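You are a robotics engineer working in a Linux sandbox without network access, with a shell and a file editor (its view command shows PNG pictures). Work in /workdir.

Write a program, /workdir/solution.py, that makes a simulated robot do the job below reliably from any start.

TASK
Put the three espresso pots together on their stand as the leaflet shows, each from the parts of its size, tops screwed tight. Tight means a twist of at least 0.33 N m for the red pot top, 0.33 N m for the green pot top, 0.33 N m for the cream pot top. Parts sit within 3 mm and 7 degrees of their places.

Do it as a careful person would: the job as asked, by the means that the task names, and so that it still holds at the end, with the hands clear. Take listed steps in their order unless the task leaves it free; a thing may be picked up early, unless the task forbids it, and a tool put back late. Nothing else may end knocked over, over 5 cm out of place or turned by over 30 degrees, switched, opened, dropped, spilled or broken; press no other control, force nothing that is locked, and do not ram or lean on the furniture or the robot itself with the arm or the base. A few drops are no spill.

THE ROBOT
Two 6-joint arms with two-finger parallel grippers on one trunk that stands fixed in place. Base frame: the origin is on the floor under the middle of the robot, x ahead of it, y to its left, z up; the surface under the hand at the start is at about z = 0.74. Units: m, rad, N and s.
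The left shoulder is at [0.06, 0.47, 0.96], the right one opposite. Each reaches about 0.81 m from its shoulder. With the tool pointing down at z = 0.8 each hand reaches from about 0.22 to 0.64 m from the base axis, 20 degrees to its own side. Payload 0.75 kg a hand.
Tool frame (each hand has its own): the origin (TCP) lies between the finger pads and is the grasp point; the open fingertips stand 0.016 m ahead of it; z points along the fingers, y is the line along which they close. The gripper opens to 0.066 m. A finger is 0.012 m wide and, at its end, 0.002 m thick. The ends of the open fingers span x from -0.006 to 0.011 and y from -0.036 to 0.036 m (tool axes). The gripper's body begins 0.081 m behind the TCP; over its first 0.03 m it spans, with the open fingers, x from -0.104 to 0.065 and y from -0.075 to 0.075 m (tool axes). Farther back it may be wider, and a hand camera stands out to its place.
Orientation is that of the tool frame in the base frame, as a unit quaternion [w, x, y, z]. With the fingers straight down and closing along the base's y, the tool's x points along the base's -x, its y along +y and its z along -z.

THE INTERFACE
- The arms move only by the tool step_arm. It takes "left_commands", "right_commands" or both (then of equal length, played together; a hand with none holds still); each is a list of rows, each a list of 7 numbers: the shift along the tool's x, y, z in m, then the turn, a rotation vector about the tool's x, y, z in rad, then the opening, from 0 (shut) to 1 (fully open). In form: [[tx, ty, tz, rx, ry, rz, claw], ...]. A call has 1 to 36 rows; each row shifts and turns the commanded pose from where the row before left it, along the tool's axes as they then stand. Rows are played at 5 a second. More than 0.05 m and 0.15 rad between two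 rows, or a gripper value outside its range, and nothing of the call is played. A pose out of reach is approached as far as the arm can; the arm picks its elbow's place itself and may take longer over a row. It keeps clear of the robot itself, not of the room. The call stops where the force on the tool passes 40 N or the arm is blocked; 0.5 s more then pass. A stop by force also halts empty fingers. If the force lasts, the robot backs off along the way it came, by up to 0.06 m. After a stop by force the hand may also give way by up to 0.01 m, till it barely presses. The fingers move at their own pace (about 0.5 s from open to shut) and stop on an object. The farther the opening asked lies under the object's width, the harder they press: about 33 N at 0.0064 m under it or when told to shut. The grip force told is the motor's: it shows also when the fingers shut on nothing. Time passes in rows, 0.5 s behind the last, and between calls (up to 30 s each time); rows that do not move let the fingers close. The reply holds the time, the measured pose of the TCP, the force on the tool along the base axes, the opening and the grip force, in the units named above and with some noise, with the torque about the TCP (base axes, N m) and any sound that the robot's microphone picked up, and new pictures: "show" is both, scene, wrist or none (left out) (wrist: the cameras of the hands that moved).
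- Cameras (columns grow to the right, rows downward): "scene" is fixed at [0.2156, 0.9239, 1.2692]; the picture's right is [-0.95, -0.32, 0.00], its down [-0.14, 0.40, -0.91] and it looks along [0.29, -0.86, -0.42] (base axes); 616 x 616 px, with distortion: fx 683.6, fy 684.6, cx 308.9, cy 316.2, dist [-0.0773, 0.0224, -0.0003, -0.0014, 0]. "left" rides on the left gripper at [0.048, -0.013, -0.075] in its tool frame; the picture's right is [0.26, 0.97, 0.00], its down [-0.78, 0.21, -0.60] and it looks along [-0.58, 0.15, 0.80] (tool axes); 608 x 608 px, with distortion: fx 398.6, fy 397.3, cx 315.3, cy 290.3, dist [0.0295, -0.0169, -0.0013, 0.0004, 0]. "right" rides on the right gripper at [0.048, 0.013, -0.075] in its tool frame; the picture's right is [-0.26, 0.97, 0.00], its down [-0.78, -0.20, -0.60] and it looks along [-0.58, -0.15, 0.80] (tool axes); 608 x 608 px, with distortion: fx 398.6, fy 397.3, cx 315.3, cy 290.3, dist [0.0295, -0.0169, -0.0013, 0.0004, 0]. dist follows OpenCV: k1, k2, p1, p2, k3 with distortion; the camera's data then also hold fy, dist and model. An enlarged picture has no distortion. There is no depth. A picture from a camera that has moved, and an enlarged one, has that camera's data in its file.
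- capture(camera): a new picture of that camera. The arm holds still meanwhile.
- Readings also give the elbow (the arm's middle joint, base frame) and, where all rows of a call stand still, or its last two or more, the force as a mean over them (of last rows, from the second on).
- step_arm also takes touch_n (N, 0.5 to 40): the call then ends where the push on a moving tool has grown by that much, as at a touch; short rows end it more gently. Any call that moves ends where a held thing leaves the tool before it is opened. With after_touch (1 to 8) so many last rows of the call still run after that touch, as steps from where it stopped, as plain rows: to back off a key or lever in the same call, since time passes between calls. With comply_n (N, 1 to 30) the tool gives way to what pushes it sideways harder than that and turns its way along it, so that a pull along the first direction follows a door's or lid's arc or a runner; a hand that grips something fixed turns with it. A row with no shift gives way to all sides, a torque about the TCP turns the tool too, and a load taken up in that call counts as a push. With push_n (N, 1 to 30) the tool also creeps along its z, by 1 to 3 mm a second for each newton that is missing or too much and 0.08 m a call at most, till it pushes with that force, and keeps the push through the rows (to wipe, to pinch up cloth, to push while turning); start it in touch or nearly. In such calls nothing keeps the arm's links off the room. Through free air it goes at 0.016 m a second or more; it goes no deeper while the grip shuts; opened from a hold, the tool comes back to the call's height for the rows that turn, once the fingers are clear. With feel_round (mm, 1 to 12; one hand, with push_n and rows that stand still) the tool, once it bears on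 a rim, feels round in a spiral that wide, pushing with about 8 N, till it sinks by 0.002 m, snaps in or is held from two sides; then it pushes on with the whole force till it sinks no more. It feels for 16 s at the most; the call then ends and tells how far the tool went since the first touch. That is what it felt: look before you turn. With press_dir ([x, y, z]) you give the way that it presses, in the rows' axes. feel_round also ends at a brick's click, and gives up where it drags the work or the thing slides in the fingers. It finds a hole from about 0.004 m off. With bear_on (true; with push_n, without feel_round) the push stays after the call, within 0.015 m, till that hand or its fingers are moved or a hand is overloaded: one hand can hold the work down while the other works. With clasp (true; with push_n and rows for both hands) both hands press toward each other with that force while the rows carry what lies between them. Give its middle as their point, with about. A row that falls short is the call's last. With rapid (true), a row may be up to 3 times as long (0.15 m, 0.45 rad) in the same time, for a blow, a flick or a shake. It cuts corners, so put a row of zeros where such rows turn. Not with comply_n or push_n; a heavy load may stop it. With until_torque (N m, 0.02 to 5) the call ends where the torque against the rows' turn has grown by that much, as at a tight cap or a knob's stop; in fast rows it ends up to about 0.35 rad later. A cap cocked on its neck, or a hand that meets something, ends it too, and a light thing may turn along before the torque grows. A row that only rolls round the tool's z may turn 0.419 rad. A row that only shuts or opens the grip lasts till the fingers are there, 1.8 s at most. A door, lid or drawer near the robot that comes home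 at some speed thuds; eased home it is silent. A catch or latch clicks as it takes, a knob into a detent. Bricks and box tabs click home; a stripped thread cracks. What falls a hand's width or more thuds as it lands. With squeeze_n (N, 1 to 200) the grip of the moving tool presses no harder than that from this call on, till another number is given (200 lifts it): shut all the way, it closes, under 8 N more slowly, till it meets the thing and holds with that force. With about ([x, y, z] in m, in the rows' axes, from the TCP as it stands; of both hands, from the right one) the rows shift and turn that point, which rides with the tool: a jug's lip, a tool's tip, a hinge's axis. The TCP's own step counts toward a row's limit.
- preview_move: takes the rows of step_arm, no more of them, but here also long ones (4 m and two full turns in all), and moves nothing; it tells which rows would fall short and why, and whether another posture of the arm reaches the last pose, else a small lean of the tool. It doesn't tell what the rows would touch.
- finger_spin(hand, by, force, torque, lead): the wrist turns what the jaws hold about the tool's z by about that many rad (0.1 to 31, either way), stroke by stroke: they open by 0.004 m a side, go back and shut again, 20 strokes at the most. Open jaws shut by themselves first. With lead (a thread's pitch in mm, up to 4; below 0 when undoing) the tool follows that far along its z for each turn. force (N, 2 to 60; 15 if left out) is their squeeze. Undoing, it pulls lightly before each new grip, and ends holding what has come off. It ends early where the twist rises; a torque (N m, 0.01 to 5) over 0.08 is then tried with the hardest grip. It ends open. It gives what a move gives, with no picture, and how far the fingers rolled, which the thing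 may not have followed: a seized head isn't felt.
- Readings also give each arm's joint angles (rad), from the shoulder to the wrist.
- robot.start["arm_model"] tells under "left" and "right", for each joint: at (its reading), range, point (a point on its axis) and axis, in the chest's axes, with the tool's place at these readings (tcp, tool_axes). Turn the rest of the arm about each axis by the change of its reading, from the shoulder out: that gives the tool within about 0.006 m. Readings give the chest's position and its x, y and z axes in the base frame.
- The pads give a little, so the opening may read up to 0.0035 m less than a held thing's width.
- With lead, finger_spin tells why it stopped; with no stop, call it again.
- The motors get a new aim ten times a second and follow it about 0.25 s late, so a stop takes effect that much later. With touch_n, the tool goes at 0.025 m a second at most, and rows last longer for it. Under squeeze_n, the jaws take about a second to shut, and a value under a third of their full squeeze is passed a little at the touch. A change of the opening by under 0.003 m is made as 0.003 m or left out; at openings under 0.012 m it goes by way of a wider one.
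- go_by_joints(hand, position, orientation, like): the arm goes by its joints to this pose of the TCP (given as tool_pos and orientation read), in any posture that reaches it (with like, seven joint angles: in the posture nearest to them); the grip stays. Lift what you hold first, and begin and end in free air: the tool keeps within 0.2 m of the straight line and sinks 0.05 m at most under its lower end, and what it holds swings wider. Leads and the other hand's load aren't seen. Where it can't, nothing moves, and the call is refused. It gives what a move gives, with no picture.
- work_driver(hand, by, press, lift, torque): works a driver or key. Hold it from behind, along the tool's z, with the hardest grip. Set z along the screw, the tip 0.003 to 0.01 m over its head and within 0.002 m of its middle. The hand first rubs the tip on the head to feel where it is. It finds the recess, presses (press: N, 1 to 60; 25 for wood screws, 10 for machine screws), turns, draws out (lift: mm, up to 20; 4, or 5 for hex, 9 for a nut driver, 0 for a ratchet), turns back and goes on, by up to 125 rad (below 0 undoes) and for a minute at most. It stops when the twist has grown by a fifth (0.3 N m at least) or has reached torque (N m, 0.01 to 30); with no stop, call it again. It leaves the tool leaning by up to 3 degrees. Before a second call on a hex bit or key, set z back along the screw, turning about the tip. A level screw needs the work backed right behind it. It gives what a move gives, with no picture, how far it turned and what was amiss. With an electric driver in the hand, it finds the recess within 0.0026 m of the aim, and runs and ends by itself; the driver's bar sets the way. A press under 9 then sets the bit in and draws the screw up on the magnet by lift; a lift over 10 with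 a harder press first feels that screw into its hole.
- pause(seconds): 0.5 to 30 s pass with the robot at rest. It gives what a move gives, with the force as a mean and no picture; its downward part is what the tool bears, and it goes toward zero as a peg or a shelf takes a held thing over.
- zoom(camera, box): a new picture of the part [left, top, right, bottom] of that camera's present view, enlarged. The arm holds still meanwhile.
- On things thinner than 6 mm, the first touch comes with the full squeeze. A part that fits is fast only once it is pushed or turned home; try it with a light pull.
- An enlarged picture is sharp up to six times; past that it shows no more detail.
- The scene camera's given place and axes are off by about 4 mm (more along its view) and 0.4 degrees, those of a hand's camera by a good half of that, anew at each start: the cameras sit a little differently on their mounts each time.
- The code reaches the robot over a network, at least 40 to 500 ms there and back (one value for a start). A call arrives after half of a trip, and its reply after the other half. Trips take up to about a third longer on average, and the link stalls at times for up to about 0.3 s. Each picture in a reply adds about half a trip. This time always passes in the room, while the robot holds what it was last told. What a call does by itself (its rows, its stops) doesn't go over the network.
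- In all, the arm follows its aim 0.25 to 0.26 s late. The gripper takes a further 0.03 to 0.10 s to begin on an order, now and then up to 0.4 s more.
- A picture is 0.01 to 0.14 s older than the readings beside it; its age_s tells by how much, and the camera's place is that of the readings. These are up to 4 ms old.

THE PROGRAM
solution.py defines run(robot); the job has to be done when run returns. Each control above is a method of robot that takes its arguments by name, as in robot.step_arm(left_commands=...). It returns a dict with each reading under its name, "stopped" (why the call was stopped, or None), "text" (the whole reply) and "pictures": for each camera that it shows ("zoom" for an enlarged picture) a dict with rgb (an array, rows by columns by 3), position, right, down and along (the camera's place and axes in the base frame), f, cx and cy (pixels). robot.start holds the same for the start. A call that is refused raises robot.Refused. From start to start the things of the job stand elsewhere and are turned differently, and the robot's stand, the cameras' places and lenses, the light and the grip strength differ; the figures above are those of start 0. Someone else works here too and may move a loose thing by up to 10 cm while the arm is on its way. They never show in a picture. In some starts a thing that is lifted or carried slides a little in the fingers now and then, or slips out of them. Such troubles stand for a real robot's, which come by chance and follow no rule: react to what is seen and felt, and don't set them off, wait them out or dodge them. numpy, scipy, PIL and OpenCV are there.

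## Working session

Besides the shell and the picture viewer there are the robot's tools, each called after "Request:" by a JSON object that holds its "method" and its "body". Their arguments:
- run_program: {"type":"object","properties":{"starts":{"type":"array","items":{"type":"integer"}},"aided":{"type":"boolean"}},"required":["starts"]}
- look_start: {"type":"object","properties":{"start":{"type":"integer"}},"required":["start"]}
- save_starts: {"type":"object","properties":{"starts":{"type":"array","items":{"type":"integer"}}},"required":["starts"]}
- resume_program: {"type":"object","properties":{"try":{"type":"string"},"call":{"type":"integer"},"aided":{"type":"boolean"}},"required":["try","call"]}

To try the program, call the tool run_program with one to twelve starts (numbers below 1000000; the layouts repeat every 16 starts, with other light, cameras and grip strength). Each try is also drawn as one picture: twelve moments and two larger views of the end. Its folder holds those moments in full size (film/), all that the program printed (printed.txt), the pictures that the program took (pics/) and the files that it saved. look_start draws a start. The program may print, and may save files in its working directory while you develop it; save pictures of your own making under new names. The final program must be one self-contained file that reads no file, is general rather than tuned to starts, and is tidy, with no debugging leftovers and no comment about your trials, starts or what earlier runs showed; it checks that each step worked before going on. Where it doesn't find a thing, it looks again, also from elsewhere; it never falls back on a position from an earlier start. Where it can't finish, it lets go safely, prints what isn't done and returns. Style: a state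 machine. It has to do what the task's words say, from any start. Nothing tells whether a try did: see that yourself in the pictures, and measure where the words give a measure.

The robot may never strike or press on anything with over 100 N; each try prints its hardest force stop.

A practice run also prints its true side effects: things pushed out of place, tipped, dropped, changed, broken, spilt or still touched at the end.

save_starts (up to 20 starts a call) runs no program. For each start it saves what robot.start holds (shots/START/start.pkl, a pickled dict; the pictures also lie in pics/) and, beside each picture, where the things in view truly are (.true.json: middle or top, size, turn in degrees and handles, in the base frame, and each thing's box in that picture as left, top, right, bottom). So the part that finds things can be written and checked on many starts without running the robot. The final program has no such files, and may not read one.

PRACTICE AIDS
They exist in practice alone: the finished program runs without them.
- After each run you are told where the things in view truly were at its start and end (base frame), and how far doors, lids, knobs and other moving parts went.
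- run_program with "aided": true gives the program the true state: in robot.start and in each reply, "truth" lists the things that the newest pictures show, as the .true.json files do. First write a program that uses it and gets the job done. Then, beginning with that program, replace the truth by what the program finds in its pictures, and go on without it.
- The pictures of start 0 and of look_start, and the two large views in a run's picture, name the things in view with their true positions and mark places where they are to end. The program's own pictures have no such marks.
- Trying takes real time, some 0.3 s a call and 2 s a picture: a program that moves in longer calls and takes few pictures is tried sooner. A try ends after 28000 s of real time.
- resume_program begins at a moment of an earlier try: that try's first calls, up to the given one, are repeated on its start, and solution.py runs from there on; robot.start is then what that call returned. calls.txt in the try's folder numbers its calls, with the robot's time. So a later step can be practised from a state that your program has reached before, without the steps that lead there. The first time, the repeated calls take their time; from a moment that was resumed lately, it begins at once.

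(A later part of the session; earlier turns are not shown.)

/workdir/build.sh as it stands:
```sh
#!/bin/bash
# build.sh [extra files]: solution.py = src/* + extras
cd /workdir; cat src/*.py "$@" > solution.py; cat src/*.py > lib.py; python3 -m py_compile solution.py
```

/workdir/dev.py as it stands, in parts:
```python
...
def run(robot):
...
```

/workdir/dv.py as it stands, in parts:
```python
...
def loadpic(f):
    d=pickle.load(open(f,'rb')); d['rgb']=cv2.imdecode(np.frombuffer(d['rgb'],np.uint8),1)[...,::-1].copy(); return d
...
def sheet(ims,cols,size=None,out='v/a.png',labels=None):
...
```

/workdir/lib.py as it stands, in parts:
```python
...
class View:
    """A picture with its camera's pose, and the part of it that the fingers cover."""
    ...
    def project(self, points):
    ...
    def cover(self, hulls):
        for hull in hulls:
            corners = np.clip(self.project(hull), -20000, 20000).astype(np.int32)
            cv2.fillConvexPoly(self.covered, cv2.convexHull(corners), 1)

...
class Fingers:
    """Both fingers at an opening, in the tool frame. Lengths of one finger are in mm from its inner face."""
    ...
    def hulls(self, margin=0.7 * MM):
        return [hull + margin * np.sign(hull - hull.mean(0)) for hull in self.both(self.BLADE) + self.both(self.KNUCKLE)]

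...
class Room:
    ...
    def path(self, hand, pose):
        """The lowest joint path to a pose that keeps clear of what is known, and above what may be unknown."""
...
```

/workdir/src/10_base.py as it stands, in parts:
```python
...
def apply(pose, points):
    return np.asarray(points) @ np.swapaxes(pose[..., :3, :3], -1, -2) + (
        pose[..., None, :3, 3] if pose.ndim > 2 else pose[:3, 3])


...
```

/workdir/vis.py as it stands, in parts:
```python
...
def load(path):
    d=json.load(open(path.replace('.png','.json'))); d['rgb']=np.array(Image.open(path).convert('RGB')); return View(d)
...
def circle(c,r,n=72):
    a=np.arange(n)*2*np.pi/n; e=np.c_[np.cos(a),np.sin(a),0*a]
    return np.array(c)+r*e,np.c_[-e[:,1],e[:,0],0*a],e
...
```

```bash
            self.park(hand)


def run(robot):
    job = Job(robot)
    while job.state:
        job.step()
E
python3 - <<'E'
def sub(path,a,b,n=1):
    s=open(path).read(); assert a in s,(path,a); open(path,'w').write(s.replace(a,b,n))
P='/workdir/src/42_parts.py'
sub(P,"    level, bite = 0.0, 0.0\n","    STOP, level, bite, tight = -1, 0.0, 0.0, True\n")
sub(P,'''    def lowest(self, pose):''','''    def over(self):
        """The height over a grasp at which the fingertips are clear of it."""
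        return self.shape.radius + 10 * MM if lying(self.pose) else self.depth + self.bite + 7 * MM

    def hover(self):
        """The height over its place at which it is clear of what takes it."""
        return max(self.ENTRY * MM, -self.level) + 6 * MM

    def lowest(self, pose):''')
sub(P,"RESTS_ON, PITCHES, AWKWARD = Boiler, np.r_","STOP, RESTS_ON, PITCHES, AWKWARD = 2, Boiler, np.r_")
sub(P,"    RESTS_ON, level, PLAY = Basket, -3.5","    STOP, RESTS_ON, level, PLAY = 2, Basket, -3.5")
sub(P,"    RESTS_ON, level = Basket, -3 * MM","    STOP, RESTS_ON, level = 2, Basket, -3 * MM")
E
cat > dev.py <<'E'


import json as _json, pickle as _pickle, time as _time, traceback as _tb
np.set_printoptions(precision=4, suppress=True, linewidth=200)
SZ={'small':0,'medium':1,'large':2,'red':0,'green':1,'cream':2}
class Rec:
    """dev wrapper: logs calls and saves pictures under the call number"""
    def __init__(s, robot, n=0):
        s.robot=robot; s.n=n; s.start=robot.start; s.Refused=robot.Refused; s.log=open('log.jsonl','w'); s.truth={}
        s.note(robot.start)
    def note(s,r):
        for t in r.get('truth',[]) or []:
            w=t['name'].split()
            s.truth[(w[-1],SZ.get(w[0]))]=dict(t,n=s.n)
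    def __getattr__(s,name):
        def call(**kw):
            s.n+=1
            r=getattr(s.robot,name)(**kw); s.note(r)
            d={k:v for k,v in r.items() if k not in('pictures','text','chest axes','chest position')}
            d.update(n=s.n,call=name,kw={k:(len(v) if 'commands' in k else v) for k,v in kw.items()})
            extra=[l for l in r.get('text','').split('\n') if l and not l.startswith(('left','right','chest','time'))]
            if name not in('capture','zoom') and extra: d['text']=extra
            s.log.write(_json.dumps(d,default=str)+'\n'); s.log.flush()
            return r
        return call
def dump(name,obj): _pickle.dump(obj,open(name+'.pkl','wb'))
def savepic(robot,pic,name,**extra):
    d=dict(pic,**extra); d['rgb']=cv2.imencode('.png',pic['rgb'][...,::-1],[cv2.IMWRITE_PNG_COMPRESSION,1])[1].tobytes()
    dump('p%04d_%s'%(robot.n,name),d)
def mm(v): return np.round(np.asarray(v)*1e3,1).tolist()
def say(*a):
    with open('dev.txt','a') as f: print(*a,file=f)
_send=Arm.send
def _logged(self,aims,**o):
    q0=self.q.copy()
    try: return _send(self,aims,**o)
    finally:
        with open('lag.jsonl','a') as f: f.write(_json.dumps([self.robot.n,self.side,len(aims),q0.tolist(),self.q.tolist(),self.aim.tolist(),0,self.rising.tolist(),self.opening])+'\n')
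Arm.send=_logged
_view_of=Hand.view_of
def _saved(self,p):
    v=_view_of(self,p); v.n=self.robot.n
    if p is not self.lens: savepic(self.robot,p,self.side,side=self.side,q=self.q,opening=self.opening,pose=v.pose,tool=self.pose())
    return v
Hand.view_of=_saved
class _P(_pickle.Pickler):
    def persistent_id(s,o):
        if isinstance(o,Rec): return 'robot'
        if isinstance(o,type) and globals().get(o.__name__) is o: return 'cls:'+o.__name__ if o.__module__==Job.__module__ or o in(Transfer,Strokes) else None
        if isinstance(o,np.ndarray) and o.shape==(608,608,3): return 'blank'
def checkpoint(robot,state,name=''):
    _P(open('ck%04d%s.pkl'%(robot.n,name),'wb')).dump((robot.n,robot.truth,state))
def restore(robot,path):
    class U(_pickle.Unpickler):
        def persistent_load(s,i): return robot if i=='robot' else np.zeros((608,608,3),np.uint8) if i=='blank' else globals()[i[4:]]
    robot.n,robot.truth,state=U(open('/workdir/runs/'+path,'rb')).load(); return state
def scenezoom(robot,at,r,name='scene'):
    p=robot.scene; v=View(p,camera_pose(p)); half=int(np.clip(r*v.scale(np.array(at)),51,300)); c,w=np.clip(v.project(np.array(at)),half,v.size-half).astype(int).tolist()
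    Z_=robot.zoom(camera='scene',box=[c-half,w-half,c+half,w+half])['pictures']['zoom']
    cv2.imwrite('z%04d_%s.png'%(robot.n,name),Z_['rgb'][...,::-1])
_inch=Arm.inch
def _inch2(self,step,point,scale):
    a=apply(self.pose(),point); q=self.aim.copy(); _inch(self,step,point,scale)
    with open('inch.txt','a') as f: print(self.robot.n,'want',mm(step[:3]),'got',mm(apply(self.pose(),point)-a),'dq',mm(self.aim-q),self.reply[self.side+'_force'],file=f)
Arm.inch=_inch2
_settle=Arm.settle
def _settle2(self,pose,point=(0,0,0),**k):
    n=self.robot.n; ok=_settle(self,pose,point,**k)
    if not ok and k.get('tries')!=2: say('      unsettled',n,self.robot.n,mm(self.miss(pose,point)))
    return ok
Arm.settle=_settle2
_sink=Arm.sink
def _sink2(self,pose,point,**k):
    n=self.robot.n; left=_sink(self,pose,point,**k); say('      sink',n,self.robot.n,mm(-self.miss(pose,point)[:3]),'q',np.round(self.q,2)); return left
Arm.sink=_sink2
def _fitlog(name):
    f0=globals()[name]
    def f(part,view,*a):
        before=part.pose.copy(); fit=f0(part,view,*a); nm=getattr(part,'name','ring')
        say('     ',name,getattr(view,'n',0),nm,'n%d sup %.2f'%(fit.count,fit.support),mm(between(before,fit.pose)[:3]),'tilt %.1f'%(tilt_of(fit.pose)/DEG))
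        with open('fits.pkl','ab') as o: _pickle.dump((getattr(view,'n',0),name,nm,before,fit.pose,fit.support,[(x.local) for x in fit.outlines]),o)
        return fit
    globals()[name]=f
for _n in('examined','held_fit','seat_fit'): _fitlog(_n)
def _true_offset(robot,job,part):
    T=robot.truth; k=(type(part).__name__.lower(),part.size)
    if k not in T: return ''
    t=T[k]; seat=job.room.seat_of(part)
    if part.RESTS_ON:
        u=T.get((part.RESTS_ON.__name__.lower(),part.size))
        if u is None: return ''
        ref=np.array(u['centre'])+[0,0,seat.shape.height/2+part.level]
    else:
        u=T['stand',None]; ref=apply(shift(*u['centre'][:2],TABLE)@turn(Z,u['yaw']*DEG),Stand.SEATS[part.size])
    return 'TRUE %s tilt %s yaw %s (%d)'%(mm(np.array(t['centre'])-[0,0,part.shape.height/2]-ref),t.get('tilt'),t.get('yaw'),t['n']-robot.n)
RESUME=None; STOP_AT=None; HOOK=None
def run(robot):
    robot=Rec(robot); robot.scene=robot.start['pictures'].get('scene')
    job=restore(robot,RESUME) if RESUME else Job(robot)
    if HOOK and HOOK(job): return
    last=None
    while job.state:
        state,t0=job.state,_time.process_time()
        if state!='stroke' or last!='stroke': checkpoint(robot,job,'_'+state)
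        if STOP_AT and STOP_AT(job): break
        if state in('approach','enter'):
            w=job.way; say(robot.n,'==',state,job.part.name,*(('%s cost %.2f final %s pitch %.2f'%(w.hand.side,w.cost,w.final,np.arccos(-w.grasp[2,2])),'at',mm(job.part.pose[:3,3])) if state=='approach' else ()))
        elif state not in('choose','stroke'): say(robot.n,' ',state)
        try: job.step()
        except Exception: _tb.print_exc(); say(_tb.format_exc()); break
        last=state; dt=_time.process_time()-t0
        if dt>8: say('      cpu %.0f s'%dt)
        if job.state in('recover','locate'): say('      !!',job.state,job.hand.reply.get('stopped'),'open',mm(job.hand.opening))
        if state=='take' and job.hand.load: say('      open',mm(job.hand.opening),'of',mm(job.part.width))
        if state=='enter': say('      way',job.way.hand.side,np.round([job.way.cost,job.way.lean,job.way.half],2),'span',mm(job.span),'of',mm(job.part.span),'q',np.round(job.hand.q,2))
        if state=='stroke' and job.state!='stroke': say('      twists',job.twists,'turned %.1f'%job.turned)
        if state in('verify','leave') and job.part.pose is not None: say('      offset',mm(job.offset[:3]),job.state,job.part.placed,_true_offset(robot,job,job.part))
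        if state=='survey': say('      missing',[p.name for p in job.room.parts.values() if p.pose is None],'bare',len(job.room.bare))
    checkpoint(robot,job,'_end')
E
./build.sh dev.py && ./both.sh t_plan.py 2>&1 | tail -5; sed -i 's/R.stand,R.leaflet=F\[.stand.\],F\[.leaf.\]/R.set_stand(F["stand"]); R.leaflet=F["leaf"]/' t_plan.py; ./both.sh t_plan.py
```

```text
    seat = self.seat_of(part)
  File "/workdir/lib.py", line 1254, in seat_of
    return self.parts[part.RESTS_ON, part.size] if part.RESTS_ON else self.seats[part.size]
                                                                      ~~~~~~~~~~^^^^^^^^^^^
IndexError: list index out of range
0 2s Bo1 L2.7(p1.0 q0.8 1.0); To1 L2.0(p0.8 q1.7 1.0) screw R0.0 l0.15 q1.28
1 4s Ba0 L1.7(p0.9 q0.9 1.6); Ba2 R1.8(p1.0 q1.5 0.9); Ga0 L1.9(p0.8 q0.8 1.8); Di0 R2.3(p0.9 q1.8 0.8); Li1 R1.9(p0.9 q0.9 1.6); Li2 R2.0(p1.0 q1.7 0.9)
2 2s Bo0 L2.1(p1.0 q0.9 1.3)
3 8s Ga0 R2.2(p0.0 q2.1 1.3) L0.4; Di0 R2.3(p0.0 q2.4 1.3) L0.4
4 4s Bo1 L2.8(p0.7 q1.0 1.5) R0.2; To0 L1.7(p0.8 q1.8 1.0) screw R0.0 l0.00 q1.44; To1 L2.1(p0.2 q2.1 1.2) R0.2 screw R0.2 l0.50 q1.24
5 3s 
6 16s Bo0 L2.4(p0.1 q1.3 1.5) R0.6; Ba1 R2.9(p0.3 q1.3 1.7) L1.0; Ga1 R3.0(p0.0 q1.9 1.4) L1.2; Di1 R3.3(p0.0 q2.1 1.4) L1.5; To0 L2.7(p0.1 q2.1 1.4) R0.9 screw R0.5 l0.75 q1.06; To1 L1.7(p0.8 q1.5 1.0) screw L1.4 l0.85 q0.78; Li1 R3.2(p0.4 q1.2 1.7) L1.2
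7 18s Ba0 R3.9(p0.9 q0.8 0.8); Ba2 R3.1(p0.7 q1.1 1.6) L0.7; Ga0 R1.9(p0.3 q1.7 1.2) L0.1; Ga2 R2.7(p0.2 q1.4 1.2) L0.9; Di0 R2.0(p0.2 q2.1 1.2) L0.1; Di2 R2.7(p0.0 q1.8 1.3) L0.9; To1 L1.4 screw R0.7 l0.85 q1.01; To2 L1.4 screw L0.9 l0.85 q0.92; Li0 R2.2(p0.4 q1.2 1.4) L0.1; Li2 R2.9(p0.3 q1.3 1.3) L1.0
8 3s Bo1 L1.9(p0.9 q1.3 0.9); Ba1 R2.0(p1.4 q1.0 1.4); To1 L2.1(p0.1 q1.8 1.3) R0.3 screw R0.2 l0.50 q1.19
9 17s Ba0 R3.4(p0.8 q0.9 1.4) L0.1; Ba2 R3.6(p0.7 q1.0 1.6) L1.0; Ga0 R2.0(p0.3 q1.7 1.2) L0.1; Ga2 R3.1(p0.2 q1.5 1.2) L1.2; Di0 R2.0(p0.3 q2.1 1.2) L0.1; Di2 R3.2(p0.0 q1.8 1.3) L1.4; To2 L1.6(p0.8 q1.3 1.0) screw L1.4 l0.85 q0.77; Li0 R2.1(p0.4 q1.2 1.3) L0.1; Li2 R3.1(p0.2 q1.2 1.5) L1.2
10 3s Bo1 L1.6(p0.9 q1.4 1.0); To1 L1.9(p0.8 q1.3 0.9) screw R0.0 l0.00 q1.30; To2 L3.1(p0.5 q1.0 1.3) R0.5 screw R0.3 l0.65 q1.18
11 8s Bo1 L2.5(p1.0 q1.4 0.9); Ba2 R4.2(p1.6 q0.9 1.2); To1 L3.6(p0.1 q1.6 1.5) R1.7(p0.7 q1.3 0.9) screw R1.4 l0.85 q0.77; Li1 R2.3(p0.9 q1.0 1.0)
12 2s To1 L1.6(p0.8 q2.0 1.1) screw R0.1 l0.20 q1.25; To2 L2.2(p0.8 q1.3 0.9) screw R0.5 l0.80 q1.12
13 2s 
14 4s Bo1 R1.7(p0.9 q0.9 1.4); Bo2 R1.9(p1.0 q0.9 1.2); To1 L4.0(p0.8 q0.9 1.5) R0.1 screw R0.0 l0.05 q1.27; To2 L2.5(p0.1 q1.3 1.3) R0.7 screw R0.4 l0.70 q1.14
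15 3s 
```

```bash
cd /workdir; ./build.sh dev.py
```

```text
(no output)
```

Request:
{"method": "run_program", "body": {"starts": [0], "aided": true}}

```text
start 0: the program ran to its end; ended at 1904 s after 1182 calls; force stops 0; side effects: pot medium funnel on the floor; picture: runs/041_start0/film.png
truly, at the start (base frame, m): pot stand middle [0.471, -0.042, 0.749], turned -71.0 degrees; small pot boiler middle [0.518, 0.223, 0.773], turned -152.0 degrees; small coffee basket middle [0.712, -0.334, 0.763], turned -54.0 degrees; small gasket middle [0.459, -0.348, 0.757], turned -91.0 degrees; small filter disc middle [0.377, -0.434, 0.757], turned -91.0 degrees; red pot lid middle [0.564, -0.542, 0.756], turned -92.0 degrees; medium pot boiler middle [0.761, 0.249, 0.769], turned 99.0 degrees; medium coffee basket middle [0.712, -0.418, 0.767], turned 77.0 degrees; medium gasket middle [0.457, -0.436, 0.757], turned -91.0 degrees; medium filter disc middle [0.38, -0.258, 0.757], turned -91.0 degrees; green pot lid middle [0.414, -0.554, 0.756], turned 140.0 degrees; large pot boiler middle [0.358, 0.27, 0.781], turned -4.0 degrees; large coffee basket middle [0.755, -0.571, 0.771], turned 111.0 degrees; large gasket middle [0.46, -0.26, 0.757], turned -91.0 degrees; large filter disc middle [0.379, -0.346, 0.757], turned -91.0 degrees; cream pot lid middle [0.541, -0.349, 0.764], turned -91.0 degrees
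truly, at the end (base frame, m): pot stand middle [0.47, -0.041, 0.749], turned -71.0 degrees; small pot boiler middle [0.396, 0.009, 0.777], turned 95.0 degrees; red pot lid middle [0.396, 0.009, 0.867], turned -46.0 degrees; medium pot boiler middle [0.441, -0.121, 0.781], turned 73.0 degrees; medium gasket middle [0.456, -0.435, 0.757], turned -91.0 degrees; medium filter disc middle [0.379, -0.26, 0.757], turned -94.0 degrees; green pot lid middle [0.414, -0.554, 0.756], turned 140.0 degrees; large pot boiler middle [0.521, -0.023, 0.785], turned -105.0 degrees; large coffee basket middle [0.521, -0.029, 0.802], turned 179.0 degrees; large gasket middle [0.46, -0.259, 0.757], turned -91.0 degrees; large filter disc middle [0.378, -0.345, 0.757], turned -91.0 degrees; cream pot lid middle [0.54, -0.349, 0.764], turned -91.0 degrees; red pot top middle [0.4, 0.017, 0.825], turned 62.0 degrees; green pot top middle [0.498, 0.347, 0.783], turned 90.0 degrees; cream pot top middle [0.611, 0.392, 0.787], turned -68.0 degrees; funnel board middle [0.5, -0.348, 0.765], turned -91.0 degrees
The medium boiler does not sit well.
In state carry: the right arm was stopped: stopped in row 13 (right hand): the held thing left the tool; the commanded pose is now the measured one
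The medium basket is not where it was.
The medium basket is not where it was.
The large basket is not in its place.
The large basket is not where it was.
The small gasket does not sit well.
The small gasket does not sit well.
The small gasket does not sit well.
The small gasket does not sit well.
The small disc does not sit well.
The small disc does not sit well.
In state carry: the place of the small disc is not seen
The small disc does not sit well.
The small disc does not sit well.
The small disc does not sit well.
The small lid does not sit well.
The small lid does not sit well.
The small lid does not sit well.
The small lid does not sit well.
The small lid does not sit well.
The small lid does not sit well.
Not done: the medium basket is not in its place.
Not done: the large basket is not in its place.
Not done: the medium gasket is not in its place.
Not done: the large gasket is not in its place.
Not done: the medium disc is not in its place.
Not done: the large disc is not in its place.
Not done: the medium top is not in its place.
Not done: the large top is not in its place.
Not done: the medium lid is not in its place.
Not done: the large lid is not in its place.
```

```bash
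cd /workdir; cut -c1-150 runs/041_start0/dev.txt | head -190
```

```text
0   calibrate
36   survey
      cpu 23 s
      missing [] bare 10
77 == approach small boiler left cost 0.09 final True pitch 0.25 at [530.5, 221.5, 747.6]
      examined 79 small boiler n211 sup 0.57 [-1.2, 0.1, 1.8] tilt 0.4
79   take
      open 44.8 of 45.3
88   carry
      held_fit 90 small boiler n192 sup 0.51 [0.5, -0.2, -0.2] tilt 0.2
      seat_fit 91 ring n70 sup 0.80 [0.0, 0.2, 0.3] tilt 0.0
91   lower
      held_fit 93 small boiler n191 sup 0.52 [-0.1, 0.0, -0.1] tilt 0.2
      sink 94 99 [1.5, -2.2, 2.4] q [-0.94  0.79  1.2   0.01  0.94  0.08]
101   verify
      examined 103 small boiler n211 sup 0.51 [1.3, -1.6, 0.1] tilt 0.2
      seat_fit 103 ring n36 sup 0.40 [0.2, -0.1, 0.0] tilt 0.0
      offset [1.1, -1.5, 0.1] choose True TRUE [0.7, -1.1, 0.0] tilt 0 yaw 179.0 (0)
103 == approach medium boiler left cost 2.47 final True pitch 1.05 at [773.6, 247.0, 740.4]
      examined 105 medium boiler n159 sup 0.61 [0.2, -0.7, 0.2] tilt 0.6
105   take
      unsettled 108 113 [-1.4, 0.6, 0.8, 3.0, 9.5, 1.3]
      open 53.4 of 53.3
116   carry
      held_fit 118 medium boiler n160 sup 0.53 [3.9, -2.5, -1.0] tilt 1.6
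      seat_fit 119 ring n20 sup 0.62 [0.5, -0.1, 0.1] tilt 0.0
119   lower
      held_fit 121 medium boiler n158 sup 0.53 [-0.1, 0.3, 0.1] tilt 0.2
      sink 123 126 [1.8, -0.1, 7.3] q [-1.11  0.99  1.07  1.25  0.46 -1.47]
128   verify
      examined 130 medium boiler n181 sup 0.40 [-2.2, -0.5, 1.9] tilt 2.8
      seat_fit 130 ring n8 sup 0.15 [1.2, 1.0, 0.2] tilt 0.0
      offset [-2.2, -0.5, 1.9] choose False TRUE [-1.9, 0.9, 2.0] tilt 3 yaw 82.0 (0)
130 == approach medium boiler right cost 0.02 final True pitch 0.10 at [450.6, -125.4, 754.0]
      examined 133 medium boiler n207 sup 0.53 [0.1, 2.0, 0.1] tilt 3.2
133   take
      open 52.8 of 53.3
141   carry
      held_fit 143 medium boiler n177 sup 0.45 [1.3, 1.1, 0.4] tilt 1.8
      seat_fit 144 ring n56 sup 0.73 [-0.8, -0.0, 0.1] tilt 0.0
144   lower
      held_fit 146 medium boiler n176 sup 0.43 [-0.0, 0.0, 0.1] tilt 0.3
      sink 147 152 [0.0, 0.5, 1.6] q [0.7  0.76 1.22 0.05 1.21 0.04]
154   verify
      examined 156 medium boiler n197 sup 0.50 [-0.7, 1.7, 0.5] tilt 0.7
      seat_fit 156 ring n5 sup 0.33 [-0.3, 0.4, -0.0] tilt 0.0
      offset [-0.4, 1.3, 0.5] choose True TRUE [-1.9, 1.9, 0.0] tilt 0 yaw 73.0 (0)
156 == approach large boiler left cost 0.81 final True pitch 0.75 at [369.6, 269.5, 748.8]
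      examined 159 large boiler n197 sup 0.46 [-0.2, -1.1, -0.9] tilt 1.1
159   take
      open 61.0 of 61.3
168   carry
      held_fit 170 large boiler n142 sup 0.62 [-0.1, 0.5, -0.8] tilt 1.3
      seat_fit 171 ring n20 sup 0.66 [0.2, -0.2, 0.0] tilt 0.0
171   lower
      held_fit 173 large boiler n142 sup 0.62 [0.1, 0.1, 0.0] tilt 0.4
      unsettled 173 181 [0.4, 1.7, 1.2, 3.1, 2.2, 5.9]
      sink 181 185 [0.4, -0.7, 1.5] q [-0.78  0.89  1.13 -0.28  0.41  0.42]
187   verify
      examined 189 large boiler n194 sup 0.46 [-0.8, 1.6, 1.1] tilt 1.2
      seat_fit 189 ring n24 sup 0.45 [-0.3, 0.1, 0.6] tilt 0.0
      offset [-0.5, 1.5, 0.5] choose True TRUE [-1.2, 0.2, 0.0] tilt 0 yaw -106.0 (0)
189 == approach small basket right cost 0.68 final True pitch 0.70 at [725.8, -337.9, 736.7]
      examined 192 small basket n178 sup 0.52 [-3.1, 1.0, 4.7] tilt 0.1
192   take
      open 42.8 of 44.0
200   carry
      held_fit 202 small basket n163 sup 0.41 [-1.3, -0.9, 0.7] tilt 2.7
      seat_fit 203 small boiler n181 sup 0.54 [-0.0, -0.0, 1.1] tilt 0.0
203   lower
      held_fit 205 small basket n162 sup 0.43 [0.6, 0.1, -0.1] tilt 1.0
      sink 206 214 [0.3, 1.0, 1.9] q [ 1.1   0.72  1.49 -0.99  0.69  1.64]
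216   verify
      examined 218 small basket n60 sup 0.85 [-0.1, 1.9, -1.6] tilt 0.2
      seat_fit 218 small boiler n99 sup 0.39 [-0.6, 0.9, -0.3] tilt 0.0
      offset [0.5, 1.0, -1.4] choose True TRUE [-1.0, 1.0, -0.5] tilt 0 yaw -42.0 (0)
218 == approach medium basket right cost 0.48 final True pitch 0.70 at [722.6, -420.6, 739.6]
      examined 220 medium basket n176 sup 0.58 [-1.4, -0.4, 2.2] tilt 0.8
220   take
      open 50.5 of 52.0
226   carry
      !! recover stopped in row 13 (right hand): the held thing left the tool; the commanded pose is now the measured one open 23.9
227   recover
      !! locate None open 0.2
230   locate
      cpu 8 s
236   survey
      cpu 40 s
      missing [] bare 18
318 == approach medium basket left cost 4.99 final False pitch 1.50 at [640.1, 662.8, 746.1]
      examined 321 medium basket n117 sup 0.33 [3.6, -5.5, 0.3] tilt 67.7
      !! locate None open 65.9
321   locate
      cpu 9 s
327 == approach medium basket left cost 5.83 final False pitch 1.80 at [681.5, 631.7, 746.1]
      examined 329 medium basket n117 sup 0.27 [-14.0, 5.9, 0.9] tilt 67.0
      !! locate None open 65.9
329   locate
      cpu 10 s
335   survey
      cpu 41 s
      missing [] bare 26
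417 == approach large basket right cost 1.08 final True pitch 0.85 at [765.3, -573.4, 739.2]
      examined 420 large basket n179 sup 0.57 [2.7, 0.7, 1.9] tilt 0.5
420   take
      open 59.5 of 60.0
428   carry
      held_fit 430 large basket n167 sup 0.58 [0.4, 1.1, -0.0] tilt 1.2
      seat_fit 431 large boiler n100 sup 0.42 [0.5, -0.4, 0.3] tilt 0.0
431   lower
      held_fit 433 large basket n169 sup 0.48 [0.3, 0.6, -0.1] tilt 0.4
      sink 434 443 [0.5, 0.9, 4.8] q [ 0.64  0.79  1.32  0.97  0.5  -1.25]
445   verify
      examined 447 large basket n174 sup 0.30 [1.9, -4.9, 8.7] tilt 15.4
      !! locate None open 65.9
      offset [0.5, 1.0, -1.4] locate False TRUE [-2.0, -6.0, 11.5] tilt 20 yaw 178.0 (0)
447   locate
      cpu 9 s
454   survey
      cpu 60 s
      missing [] bare 25
536 == approach large basket left cost 1.59 final True pitch 1.20 at [348.5, 88.6, 748.3]
      examined 538 large basket n230 sup 0.18 [1.7, -0.6, -1.7] tilt 69.3
      !! locate None open 65.9
538   locate
      cpu 10 s
544   survey
      cpu 50 s
      missing ['large basket'] bare 27
626 == approach small gasket right cost 0.16 final True pitch 0.35 at [468.6, -349.5, 753.6]
      examined 629 small gasket n96 sup 0.84 [-0.5, 0.7, 0.6] tilt 0.3
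629   take
      open 4.6 of 4.5
636   carry
      held_fit 638 small gasket n26 sup 0.37 [4.2, 5.5, -1.1] tilt 10.8
      seat_fit 639 small basket n105 sup 0.59 [-0.2, -0.4, 0.1] tilt 0.0
639   lower
      held_fit 641 small gasket n41 sup 0.43 [-3.9, -4.6, -2.3] tilt 10.7
      unsettled 641 649 [0.2, 0.0, 3.2, 150.0, -70.1, -41.8]
      sink 649 651 [0.1, -0.3, 0.4] q [ 0.9   0.86  1.01  0.02  1.15 -0.05]
653   verify
      examined 655 small gasket n120 sup 0.60 [-0.9, -3.8, 1.8] tilt 8.3
      seat_fit 655 small basket n34 sup 0.67 [0.1, -0.1, -0.1] tilt 0.0
      offset [-1.0, -3.7, 2.0] centre False TRUE [-1.0, -4.0, 2.8] tilt 7 yaw -62.0 (0)
655   centre
      unsettled 658 663 [-0.1, -0.2, 1.0, 17.7, 24.4, 16.8]
666   verify
      examined 668 small gasket n120 sup 0.69 [-4.3, 2.9, 0.2] tilt 10.9
      seat_fit 668 small basket n32 sup 0.58 [-0.7, 0.6, -0.5] tilt 0.0
      offset [-4.6, -1.3, 2.7] centre False TRUE [-5.0, -1.0, 2.8] tilt 9 yaw -52.0 (0)
668   centre
      unsettled 673 678 [0.8, -0.8, 0.5, -26.9, -24.5, -14.4]
681   verify
      examined 683 small gasket n120 sup 0.67 [1.4, 0.0, 0.6] tilt 6.9
      seat_fit 683 small basket n35 sup 0.77 [0.5, -0.8, -0.2] tilt 0.0
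      offset [-3.7, -0.6, 3.4] centre False TRUE [-4.0, -1.0, 2.8] tilt 8 yaw -53.0 (0)
683   centre
694   verify
      examined 696 small gasket n120 sup 0.70 [2.0, -0.8, -1.1] tilt 4.5
      seat_fit 696 small basket n60 sup 0.72 [-1.7, 0.4, 0.4] tilt 0.0
      offset [-0.1, -1.7, 1.9] centre False TRUE [0.0, -2.0, 1.8] tilt 4 yaw -48.0 (0)
696   centre
702   verify
      examined 704 small gasket n120 sup 0.63 [0.4, -0.8, -0.9] tilt 0.4
      seat_fit 704 small basket n60 sup 0.76 [0.5, -1.7, -0.1] tilt 0.0
      offset [-0.2, -0.8, 1.1] choose True TRUE [0.0, -1.0, 0.8] tilt 0 yaw -48.0 (0)
704 == approach small disc right cost 0.19 final True pitch 0.35 at [386.2, -435.5, 751.1]
      examined 706 small disc n60 sup 0.84 [1.0, 1.8, 1.2] tilt 0.3
706 == approach small disc right cost 0.19 final True pitch 0.35 at [387.2, -433.7, 752.3]
      examined 708 small disc n60 sup 0.82 [-0.1, -3.1, 0.1] tilt 0.3
708 == approach small disc right cost 0.19 final True pitch 0.35 at [387.1, -436.8, 752.4]
      examined 710 small disc n60 sup 0.85 [0.2, 3.0, -0.2] tilt 0.2
710 == approach small disc right cost 0.19 final True pitch 0.35 at [387.2, -433.8, 752.2]
      examined 712 small disc n60 sup 0.82 [-0.0, -3.0, -0.1] tilt 0.3
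712   take
      open 43.3 of 45.0
719   carry
      held_fit 721 small disc n46 sup 0.70 [0.7, 0.7, -1.1] tilt 0.9
      seat_fit 722 small basket n60 sup 0.69 [0.4, 0.3, 0.1] tilt 0.0
722   lower
      held_fit 724 small disc n47 sup 0.79 [0.5, 0.4, -0.6] tilt 0.5
      unsettled 724 732 [-1.0, 0.7, 3.3, 0.5, 6.5, -3.0]
      sink 732 735 [1.0, 0.7, 2.4] q [ 0.93  0.75  1.26  0.03  0.84 -0.01]
737   verify
      examined 739 small disc n60 sup 0.72 [-1.0, -1.3, 2.7] tilt 2.0
      seat_fit 739 small basket n25 sup 0.35 [-3.9, -3.5, -0.3] tilt 0.0
      offset [2.9, 2.2, 3.0] centre False TRUE [-1.0, 0.0, 1.0] tilt 0 yaw -84.0 (0)
739   centre
746   verify
      examined 748 small disc n55 sup 0.58 [4.2, 4.6, 10.4] tilt 1.9
```

View /workdir/runs/041_start0/film.png

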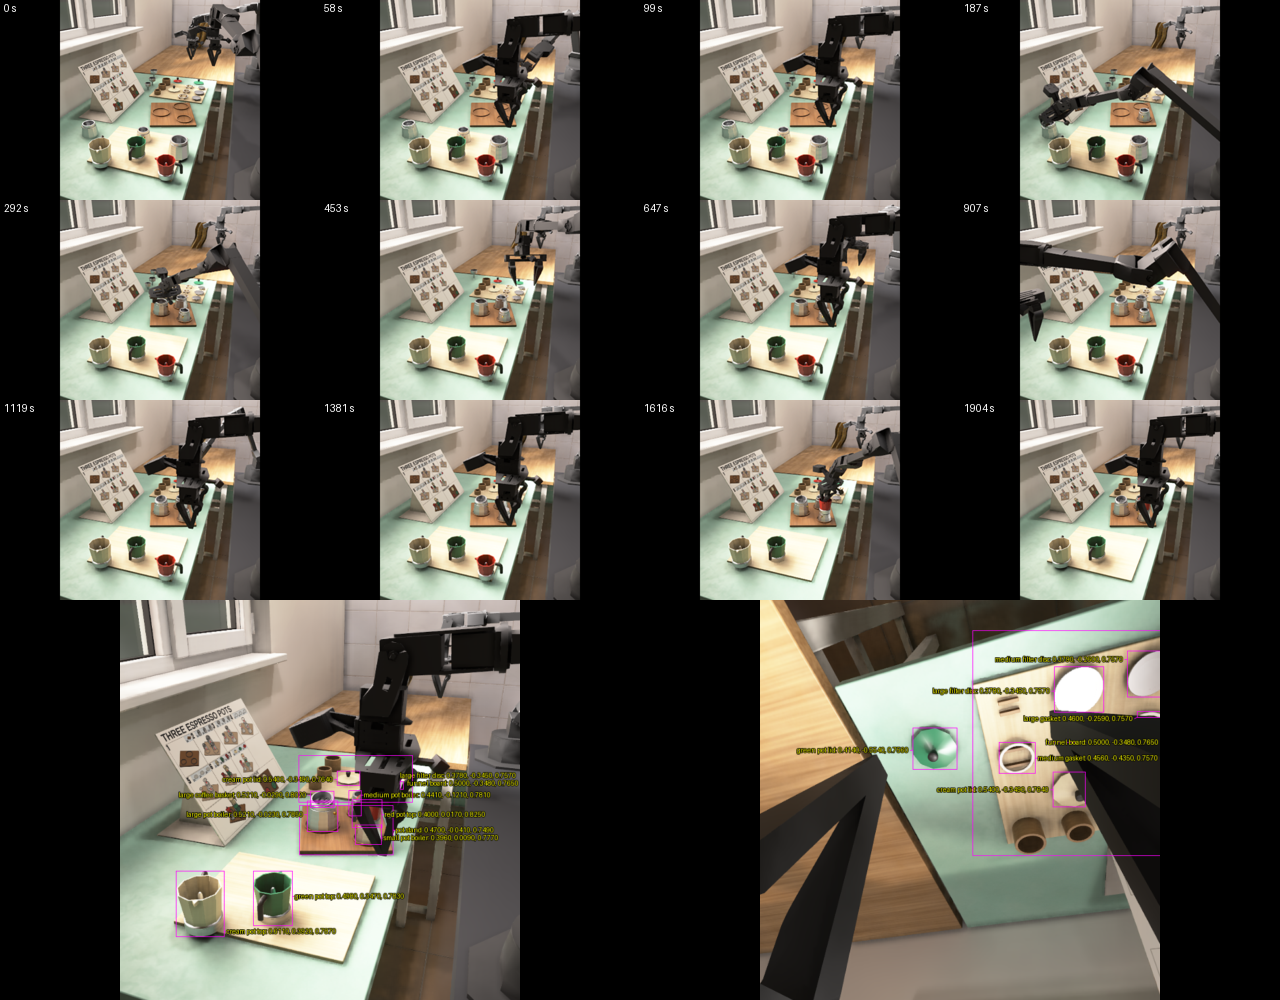

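```bash
cd /workdir; cut -c1-170 runs/041_start0/dev.txt | tail -n +191 | grep -v '^[0-9]*   [a-z]*$' | head -120; ls -l --time-style=full-iso runs/041_start0/ck*.pkl | awk '{print substr($7,1,8),$9}' | sed 's/runs.041_start0.//' | awk 'NR%9==1' | tr '\n' ' '; echo; for r in runs/038*; do ls -l --time-style=full-iso $r/p*.pkl | awk '{print substr($7,1,8)}' | sed -n '1p;$p' | tr '\n' ' '; done
```

```text
      seat_fit 748 small basket n0 sup 0.00 [0.0, 0.0, 0.0] tilt 0.0
      offset [7.1, 6.8, 13.3] choose False TRUE [0.0, 0.0, 1.0] tilt 0 yaw -82.0 (0)
748 == approach small disc left cost 0.10 final True pitch 0.30 at [408.8, 9.7, 816.2]
      examined 751 small disc n60 sup 0.69 [-5.5, 0.0, -10.9] tilt 3.3
      unsettled 754 759 [-1.0, 0.5, -0.7, -7.4, -2.1, 8.0]
      open 43.9 of 45.0
      held_fit 764 small disc n46 sup 0.73 [1.6, -2.2, -0.5] tilt 1.2
      seat_fit 765 small basket n51 sup 0.25 [-0.1, 4.7, 0.1] tilt 0.0
      !! recover None open 43.9
      held_fit 770 small disc n47 sup 0.74 [0.3, -0.3, -0.1] tilt 0.6
      seat_fit 771 small basket n61 sup 0.51 [3.6, 4.6, 0.2] tilt 0.0
      held_fit 773 small disc n47 sup 0.76 [0.1, -0.2, -0.2] tilt 0.5
      sink 781 785 [-0.7, -0.3, -0.6] q [-0.93  0.73  1.28 -0.02  0.89  0.11]
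      examined 789 small disc n60 sup 0.85 [2.5, -0.8, 0.6] tilt 3.7
      seat_fit 789 small basket n17 sup 0.15 [-2.7, -0.4, -0.1] tilt 0.0
      offset [2.5, -0.8, 0.6] centre False TRUE [2.0, 0.0, 3.0] tilt 4 yaw -88.0 (0)
      examined 797 small disc n33 sup 0.70 [-2.0, 0.3, 0.3] tilt 12.7
      seat_fit 797 small basket n27 sup 0.28 [-1.2, -3.4, -0.0] tilt 0.0
      offset [0.4, -0.5, 0.9] centre False TRUE [0.0, 0.0, 1.0] tilt 0 yaw -87.0 (0)
      examined 806 small disc n57 sup 0.66 [4.1, -0.1, 7.3] tilt 15.2
      seat_fit 806 small basket n11 sup 0.07 [-4.3, -1.4, 0.2] tilt 0.0
      offset [4.5, -0.5, 8.2] choose False TRUE [0.0, 0.0, 1.0] tilt 0 yaw -87.0 (0)
806 == approach small disc right cost 0.17 final True pitch 0.35 at [409.8, 6.9, 811.2]
      examined 809 small disc n60 sup 0.79 [-3.3, 1.0, -8.0] tilt 0.5
809 == approach small disc left cost 0.10 final True pitch 0.30 at [406.5, 7.9, 803.2]
      examined 812 small disc n60 sup 0.85 [0.2, -1.6, -0.7] tilt 0.1
      open 43.9 of 45.0
      held_fit 825 small disc n47 sup 0.74 [0.6, -0.4, 1.0] tilt 1.8
      seat_fit 826 small basket n50 sup 0.60 [1.5, -0.1, -0.0] tilt 0.0
      held_fit 828 small disc n47 sup 0.81 [0.1, -0.0, -0.1] tilt 0.4
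      sink 829 833 [-0.3, -0.4, 0.2] q [-0.93  0.74  1.27  0.    0.89  0.18]
      examined 837 small disc n60 sup 0.82 [0.1, -0.5, -0.4] tilt 0.1
      seat_fit 837 small basket n16 sup 0.12 [-3.1, -2.0, 0.0] tilt 0.0
      offset [0.1, -0.5, -0.4] choose True TRUE [0.0, 1.0, 1.0] tilt 0 yaw -92.0 (0)
837 == approach small top left cost 0.09 final True pitch 0.18 at [382.2, 392.8, 743.4]
      examined 839 small top n74 sup 0.69 [2.8, 1.0, 3.8] tilt 0.3
      open 3.0 of 2.6
      held_fit 848 small top n111 sup 0.60 [-0.5, 0.2, 1.0] tilt 1.1
      seat_fit 849 small boiler n90 sup 0.50 [0.3, 1.1, 0.3] tilt 0.0
      held_fit 851 small top n109 sup 0.62 [-0.1, -0.0, 0.1] tilt 0.5
      unsettled 851 859 [-0.1, 0.1, 4.4, 1.4, -16.5, -44.6]
      sink 859 862 [-0.2, -0.1, 8.3] q [-0.89  0.67  1.21 -0.01  1.13 -0.83]
      examined 866 small top n164 sup 0.76 [0.9, -0.2, -3.2] tilt 0.2
      seat_fit 866 small boiler n50 sup 0.23 [-1.8, 3.4, -0.0] tilt 0.0
      offset [0.9, -0.2, -3.2] choose True TRUE [-9.0, 2.0, -0.0] tilt 0 yaw 163.0 (0)
866 == enter small top
      examined 868 small top n196 sup 0.73 [1.8, 0.3, 0.5] tilt 0.3
      unsettled 871 876 [0.2, -0.1, 1.7, -3.4, 10.4, -7.6]
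      way left [0.12 0.4  0.49] span 28.5 of 37.2 q [-1.    0.68  1.28  0.3   0.89 -0.67]
      twists [0.13, 0.14, 0.14, 0.15, 0.17, 0.12, 0.11, 0.1, 0.11, 0.11, 0.14, 0.2, 0.11, 0.49, 0.54] turned 14.6
      examined 987 small top n156 sup 0.81 [-3.6, -1.6, 1.4] tilt 0.4
      seat_fit 987 small boiler n27 sup 0.30 [2.5, 2.8, -0.1] tilt 0.0
      offset [-4.0, -4.2, -7.3] choose True TRUE [5.0, 8.0, -5.0] tilt 0 yaw 62.0 (0)
987 == approach small lid right cost 0.20 final True pitch 0.40 at [575.1, -542.6, 739.6]
      examined 990 small lid n130 sup 0.62 [-1.6, -0.7, -0.3] tilt 0.9
      open 13.9 of 15.0
      held_fit 1002 small lid n67 sup 0.59 [-0.7, 0.0, 0.4] tilt 0.9
      seat_fit 1003 small top n124 sup 0.59 [0.8, 1.4, 0.7] tilt 0.0
      held_fit 1005 small lid n68 sup 0.60 [-0.1, 0.0, 0.2] tilt 0.1
      sink 1010 1013 [0.3, -0.5, 6.6] q [ 0.95  0.65  1.22 -0.06  0.95  0.22]
      examined 1017 small lid n134 sup 0.59 [-2.2, -0.9, 1.3] tilt 0.7
      seat_fit 1017 small top n32 sup 0.58 [0.5, 0.6, 0.1] tilt 0.0
      offset [-2.7, -1.5, 1.2] choose False TRUE [-5.0, -8.0, -0.5] tilt 0 yaw -44.0 (0)
1017 == approach small lid left cost 0.14 final True pitch 0.35 at [403.5, 7.2, 851.9]
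      examined 1020 small lid n121 sup 0.52 [0.4, 1.8, -0.9] tilt 0.4
      unsettled 1024 1029 [0.8, -1.7, 0.7, -19.5, -3.7, -8.1]
      open 13.9 of 15.0
      held_fit 1034 small lid n70 sup 0.52 [-0.3, 0.6, 0.3] tilt 1.6
      seat_fit 1035 small top n163 sup 0.68 [1.0, 0.3, -0.6] tilt 0.1
      held_fit 1037 small lid n69 sup 0.56 [-0.1, -0.1, 0.3] tilt 0.1
      unsettled 1037 1045 [1.4, -0.5, 2.4, -6.8, -1.2, -6.2]
      sink 1045 1048 [1.6, -0.8, 6.3] q [-0.96  0.6   1.29  0.1   0.93 -0.16]
      examined 1052 small lid n138 sup 0.59 [-2.9, -0.2, 1.7] tilt 0.5
      seat_fit 1052 small top n48 sup 0.66 [0.1, -1.8, 0.1] tilt 0.1
      offset [-3.0, 1.6, 1.6] choose False TRUE [-5.0, -8.0, -0.5] tilt 0 yaw -45.0 (0)
1052 == approach small lid left cost 0.14 final True pitch 0.35 at [404.2, 8.8, 851.8]
      examined 1054 small lid n138 sup 0.56 [-0.0, -0.1, -0.8] tilt 0.5
      open 13.9 of 15.0
      held_fit 1061 small lid n70 sup 0.36 [-0.2, -0.1, -0.1] tilt 1.0
      seat_fit 1062 small top n144 sup 0.72 [0.2, 1.9, -0.5] tilt 0.2
      held_fit 1064 small lid n70 sup 0.52 [-0.0, 0.1, 0.0] tilt 0.7
      sink 1069 1073 [0.2, -1.6, 3.2] q [-0.95  0.61  1.29  0.07  0.91 -0.1 ]
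      examined 1077 small lid n135 sup 0.53 [-2.0, -0.9, 0.8] tilt 0.0
      seat_fit 1077 small top n20 sup 0.57 [0.3, -1.6, 0.1] tilt 0.2
      offset [-2.2, 0.7, 0.7] choose False TRUE [-4.0, -8.0, -0.5] tilt 0 yaw -42.0 (0)
1077 == approach small lid left cost 0.15 final True pitch 0.35 at [405.3, 8.3, 850.5]
      examined 1079 small lid n135 sup 0.56 [-0.3, 0.2, 0.6] tilt 0.6
      open 13.9 of 15.0
      held_fit 1092 small lid n75 sup 0.54 [-0.4, 0.5, 0.2] tilt 1.7
      seat_fit 1093 small top n154 sup 0.71 [0.4, 0.8, 0.5] tilt 0.3
      held_fit 1095 small lid n74 sup 0.59 [-0.0, 0.0, 0.1] tilt 0.2
      sink 1096 1099 [0.6, -1.2, 6.4] q [-0.95  0.61  1.27  0.09  0.95 -0.17]
      examined 1103 small lid n132 sup 0.62 [-3.0, -0.5, 0.5] tilt 0.6
      seat_fit 1103 small top n2 sup 0.17 [-1.8, -1.4, -0.0] tilt 0.3
      offset [-3.0, -0.5, 0.5] choose False TRUE [-4.0, -9.0, -0.5] tilt 0 yaw -46.0 (0)
1103 == approach small lid left cost 0.14 final True pitch 0.35 at [404.9, 7.8, 850.7]
      examined 1105 small lid n138 sup 0.56 [0.2, -0.1, 0.1] tilt 0.3
      open 13.9 of 15.0
      held_fit 1115 small lid n73 sup 0.53 [-0.6, 0.8, 0.3] tilt 1.9
      seat_fit 1116 small top n148 sup 0.77 [0.2, -0.4, -0.5] tilt 0.3
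      held_fit 1118 small lid n74 sup 0.59 [-0.0, -0.1, 0.1] tilt 0.3
      sink 1119 1123 [0.5, -0.5, 6.8] q [-0.95  0.6   1.29  0.09  0.92 -0.17]
      examined 1127 small lid n138 sup 0.63 [-3.2, -0.3, 1.4] tilt 0.6
      seat_fit 1127 small top n47 sup 0.69 [-0.7, -0.9, 0.0] tilt 0.3
      offset [-2.6, 0.6, 1.4] choose False TRUE [-5.0, -9.0, -0.5] tilt 0 yaw -46.0 (0)
1127 == approach small lid left cost 0.14 final True pitch 0.35 at [404.9, 7.7, 851.2]
      examined 1129 small lid n138 sup 0.55 [0.3, 0.2, -0.3] tilt 0.4
      open 13.7 of 15.0
      held_fit 1139 small lid n67 sup 0.51 [0.1, 0.1, 0.4] tilt 1.2
      seat_fit 1140 small top n147 sup 0.75 [1.4, 1.0, 1.7] tilt 0.4
      held_fit 1142 small lid n67 sup 0.54 [-0.1, -0.1, 0.0] tilt 0.5
      sink 1143 1147 [0.5, -0.3, 5.9] q [-0.95  0.6   1.3   0.1   0.91 -0.16]
      examined 1151 small lid n136 sup 0.64 [-0.7, -0.5, 2.7] tilt 5.9
      seat_fit 1151 small top n8 sup 0.36 [0.8, -0.6, 0.0] tilt 0.4
      offset [-1.6, 0.1, 2.7] choose False TRUE [-4.0, -8.0, 2.5] tilt 6 yaw -44.0 (0)
1151 == approach small lid left cost 0.15 final True pitch 0.35 at [408.0, 7.6, 854.2]
      examined 1153 small lid n138 sup 0.57 [-0.2, 0.1, 0.3] tilt 5.8
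      open 13.7 of 15.0
      held_fit 1162 small lid n68 sup 0.65 [-0.4, 0.5, 0.4] tilt 0.6
      seat_fit 1163 small top n136 sup 0.80 [-1.1, -0.0, -1.8] tilt 0.4
03:26:24 ck0000_calibrate.pkl 03:29:04 ck0103_choose.pkl 03:29:58 ck0144_lower.pkl 03:30:53 ck0189_choose.pkl 03:31:46 ck0227_recover.pkl 03:35:05 ck0329_locate.pkl 03:38:20 ck0447_locate.pkl 03:43:49 ck0626_choose.pkl 03:45:06 ck0683_centre.pkl 03:45:59 ck0712_take.pkl 03:47:51 ck0762_carry.pkl 03:49:07 ck0806_approach.pkl 03:50:13 ck0839_take.pkl 03:56:07 ck0987_choose.pkl 03:57:15 ck1035_lower.pkl 03:58:26 ck1077_choose.pkl 03:59:22 ck1116_lower.pkl 04:00:15 ck1151_choose.pkl 
02:41:07 02:43:04 02:40:21 02:42:10 02:40:17 02:42:13 02:40:22 02:42:09 02:40:21 02:42:08 02:41:04 02:42:55 02:41:06 02:43:03 02:40:58 02:42:53 
```

```bash
cd /workdir; cat > fo.py <<'E'
"""fo.py RUN n n n ... : pictures with the logged fits drawn in"""
from dv import *
def fits(run):
    out=[]
    with open(run+'/fits.pkl','rb') as f:
        while True:
            try: out.append(pickle.load(f))
            except EOFError: return out
def viewof(run,n):
    p=loadpic(glob.glob(run+'/p%04d_*.pkl'%n)[0]); v=View(p,p['pose']); v.cover([apply(p['tool'],h) for h in Fingers(p['opening']).hulls()]); v.tool=p['tool']; v.q=p['q']; v.side=p['side']; v.opening=p['opening']; return v
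def runof(a): return glob.glob('runs/%s*'%a)[0] if not os.path.isdir('runs/'+a) else 'runs/'+a
def overlay(run,n,F):
    v=viewof(run,n); im=v.rgb.copy()
    for (m,kind,nm,before,pose,sup,loc) in F:
        if m==n and len(loc[0]):
            for u in v.project(apply(pose,loc[0])): cv2.circle(im,(int(u[0]*16),int(u[1]*16)),22,(255,0,255) if kind=='seat_fit' else (0,90,255),-1,cv2.LINE_AA,4)
    return im
if __name__=='__main__':
    ims=[];lab=[]
    for a in sys.argv[1:]:
        if '_' in a: run=runof(a); F=fits(run); continue
        ims.append(overlay(run,int(a),F)); lab.append(run[5:]+' '+a)
    n=len(ims); c=2 if n<=2 else 3 if n<=6 else 4 if n<=12 else 5
    sheet(ims,c,min(608,1500//c),labels=lab)
E
python3 fo.py 041_ 430 433 447 638 639 641 739 748 1002 1003 1017 1052; python3 - <<'E'
import json
L=[json.loads(l) for l in open('/workdir/runs/041_start0/log.jsonl')]
for l in L:
    if 220<l['n']<232 or 440<l['n']<447:
        print(l['n'],l['call'],l['kw'],l.get('right_tool_pos'),l.get('right_opening'),l.get('right_grasp_force'),l.get('right_force'),l.get('text'),[(t['name'],t['centre'],t.get('tilt')) for t in l.get('truth',[]) if 'medium coffee' in t['name']])
E
```

```text
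221 step_arm {'right_commands': 6} [0.7072, -0.427, 0.8114] 0.0657 0.0 [-16.4, -1.0, 3.3] None [('medium coffee basket', [0.712, -0.418, 0.767], 0)]
222 step_arm {'right_commands': 1} [0.7082, -0.4267, 0.8099] 0.0657 0.0 [-15.1, -0.4, 3.5] None [('medium coffee basket', [0.712, -0.418, 0.767], 0)]
223 step_arm {'right_commands': 4} [0.7088, -0.427, 0.7961] 0.0657 0.1 [-15.3, -1.3, 4.7] None [('medium coffee basket', [0.712, -0.418, 0.767], 0)]
224 step_arm {'right_commands': 1, 'squeeze_n': 8} [0.7104, -0.4267, 0.7971] 0.0505 8.5 [-12.5, -0.9, 4.1] None [('medium coffee basket', [0.712, -0.418, 0.767], 0)]
225 step_arm {'right_commands': 4} [0.7098, -0.4254, 0.8172] 0.0505 8.0 [6.8, 1.0, -7.1] None [('medium coffee basket', [0.712, -0.417, 0.788], 1)]
226 step_arm {'right_commands': 3} [0.7092, -0.4251, 0.8477] 0.0505 8.6 [3.3, 0.5, -7.6] None [('medium coffee basket', [0.711, -0.417, 0.818], 1)]
227 step_arm {'right_commands': 15} [0.4055, -0.1532, 0.9203] 0.0239 0.0 [-1.5, -1.0, -0.7] ['heard: thud', 'stopped in row 13 (right hand): the held thing left the tool; the commanded pose is now the measured one'] [('medium coffee basket', [0.216, -0.274, 0.143], 101)]
228 pause {'seconds': 1} [0.4054, -0.1538, 0.9197] 0.0002 0.1 [-3.9, -0.6, -0.7] ['heard: thud, thud'] [('medium coffee basket', [0.01, -0.264, 0.027], 180)]
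229 go_by_joints {'hand': 'right', 'position': [0.4078111935459663, -0.15205212952385946, 0.934912788817763], 'orientation': [0.2918267085573527, -0.5367188131084301, 0.7598489195341155, 0.22226044927268812], 'like': [0.548, 0.197, 0.0, 1.988, 0.939, 0.592, -1.382]} [0.4055, -0.1536, 0.9199] 0.0002 0.0 [4.6, 2.7, -1.2] None [('medium coffee basket', [0.01, -0.264, 0.027], 180)]
230 step_arm {'right_commands': 4} [0.4045, -0.1556, 0.9483] 0.0002 0.0 [1.6, 1.4, -8.4] None [('medium coffee basket', [0.01, -0.264, 0.027], 180)]
231 step_arm {'right_commands': 14} [0.3149, -0.1419, 0.9821] 0.0659 0.1 [-9.4, -12.7, -3.9] None [('medium coffee basket', [0.01, -0.264, 0.027], 180)]
441 step_arm {'right_commands': 1} [0.5246, -0.0298, 0.8386] 0.0595 8.6 [-9.9, -5.5, 6.9] None [('medium coffee basket', [0.01, -0.264, 0.027], 180)]
442 step_arm {'right_commands': 1} [0.5247, -0.0293, 0.8369] 0.0595 7.8 [-4.2, -1.8, 7.1] None [('medium coffee basket', [0.01, -0.264, 0.027], 180)]
443 step_arm {'right_commands': 1} [0.5248, -0.0295, 0.8366] 0.0595 8.5 [-2.8, -2.3, 9.6] None [('medium coffee basket', [0.01, -0.264, 0.027], 180)]
444 step_arm {'right_commands': 1} [0.5244, -0.0331, 0.8271] 0.0659 0.1 [0.7, 0.7, 3.6] None [('medium coffee basket', [0.01, -0.264, 0.027], 180)]
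445 step_arm {'right_commands': 4} [0.522, -0.0351, 0.857] 0.0659 0.0 [0.1, 1.2, -6.5] None [('medium coffee basket', [0.01, -0.264, 0.027], 180)]
446 step_arm {'right_commands': 3} [0.5211, -0.0354, 0.8636] 0.0659 0.1 [4.1, 3.6, -7.3] None [('medium coffee basket', [0.01, -0.264, 0.027], 180)]
```

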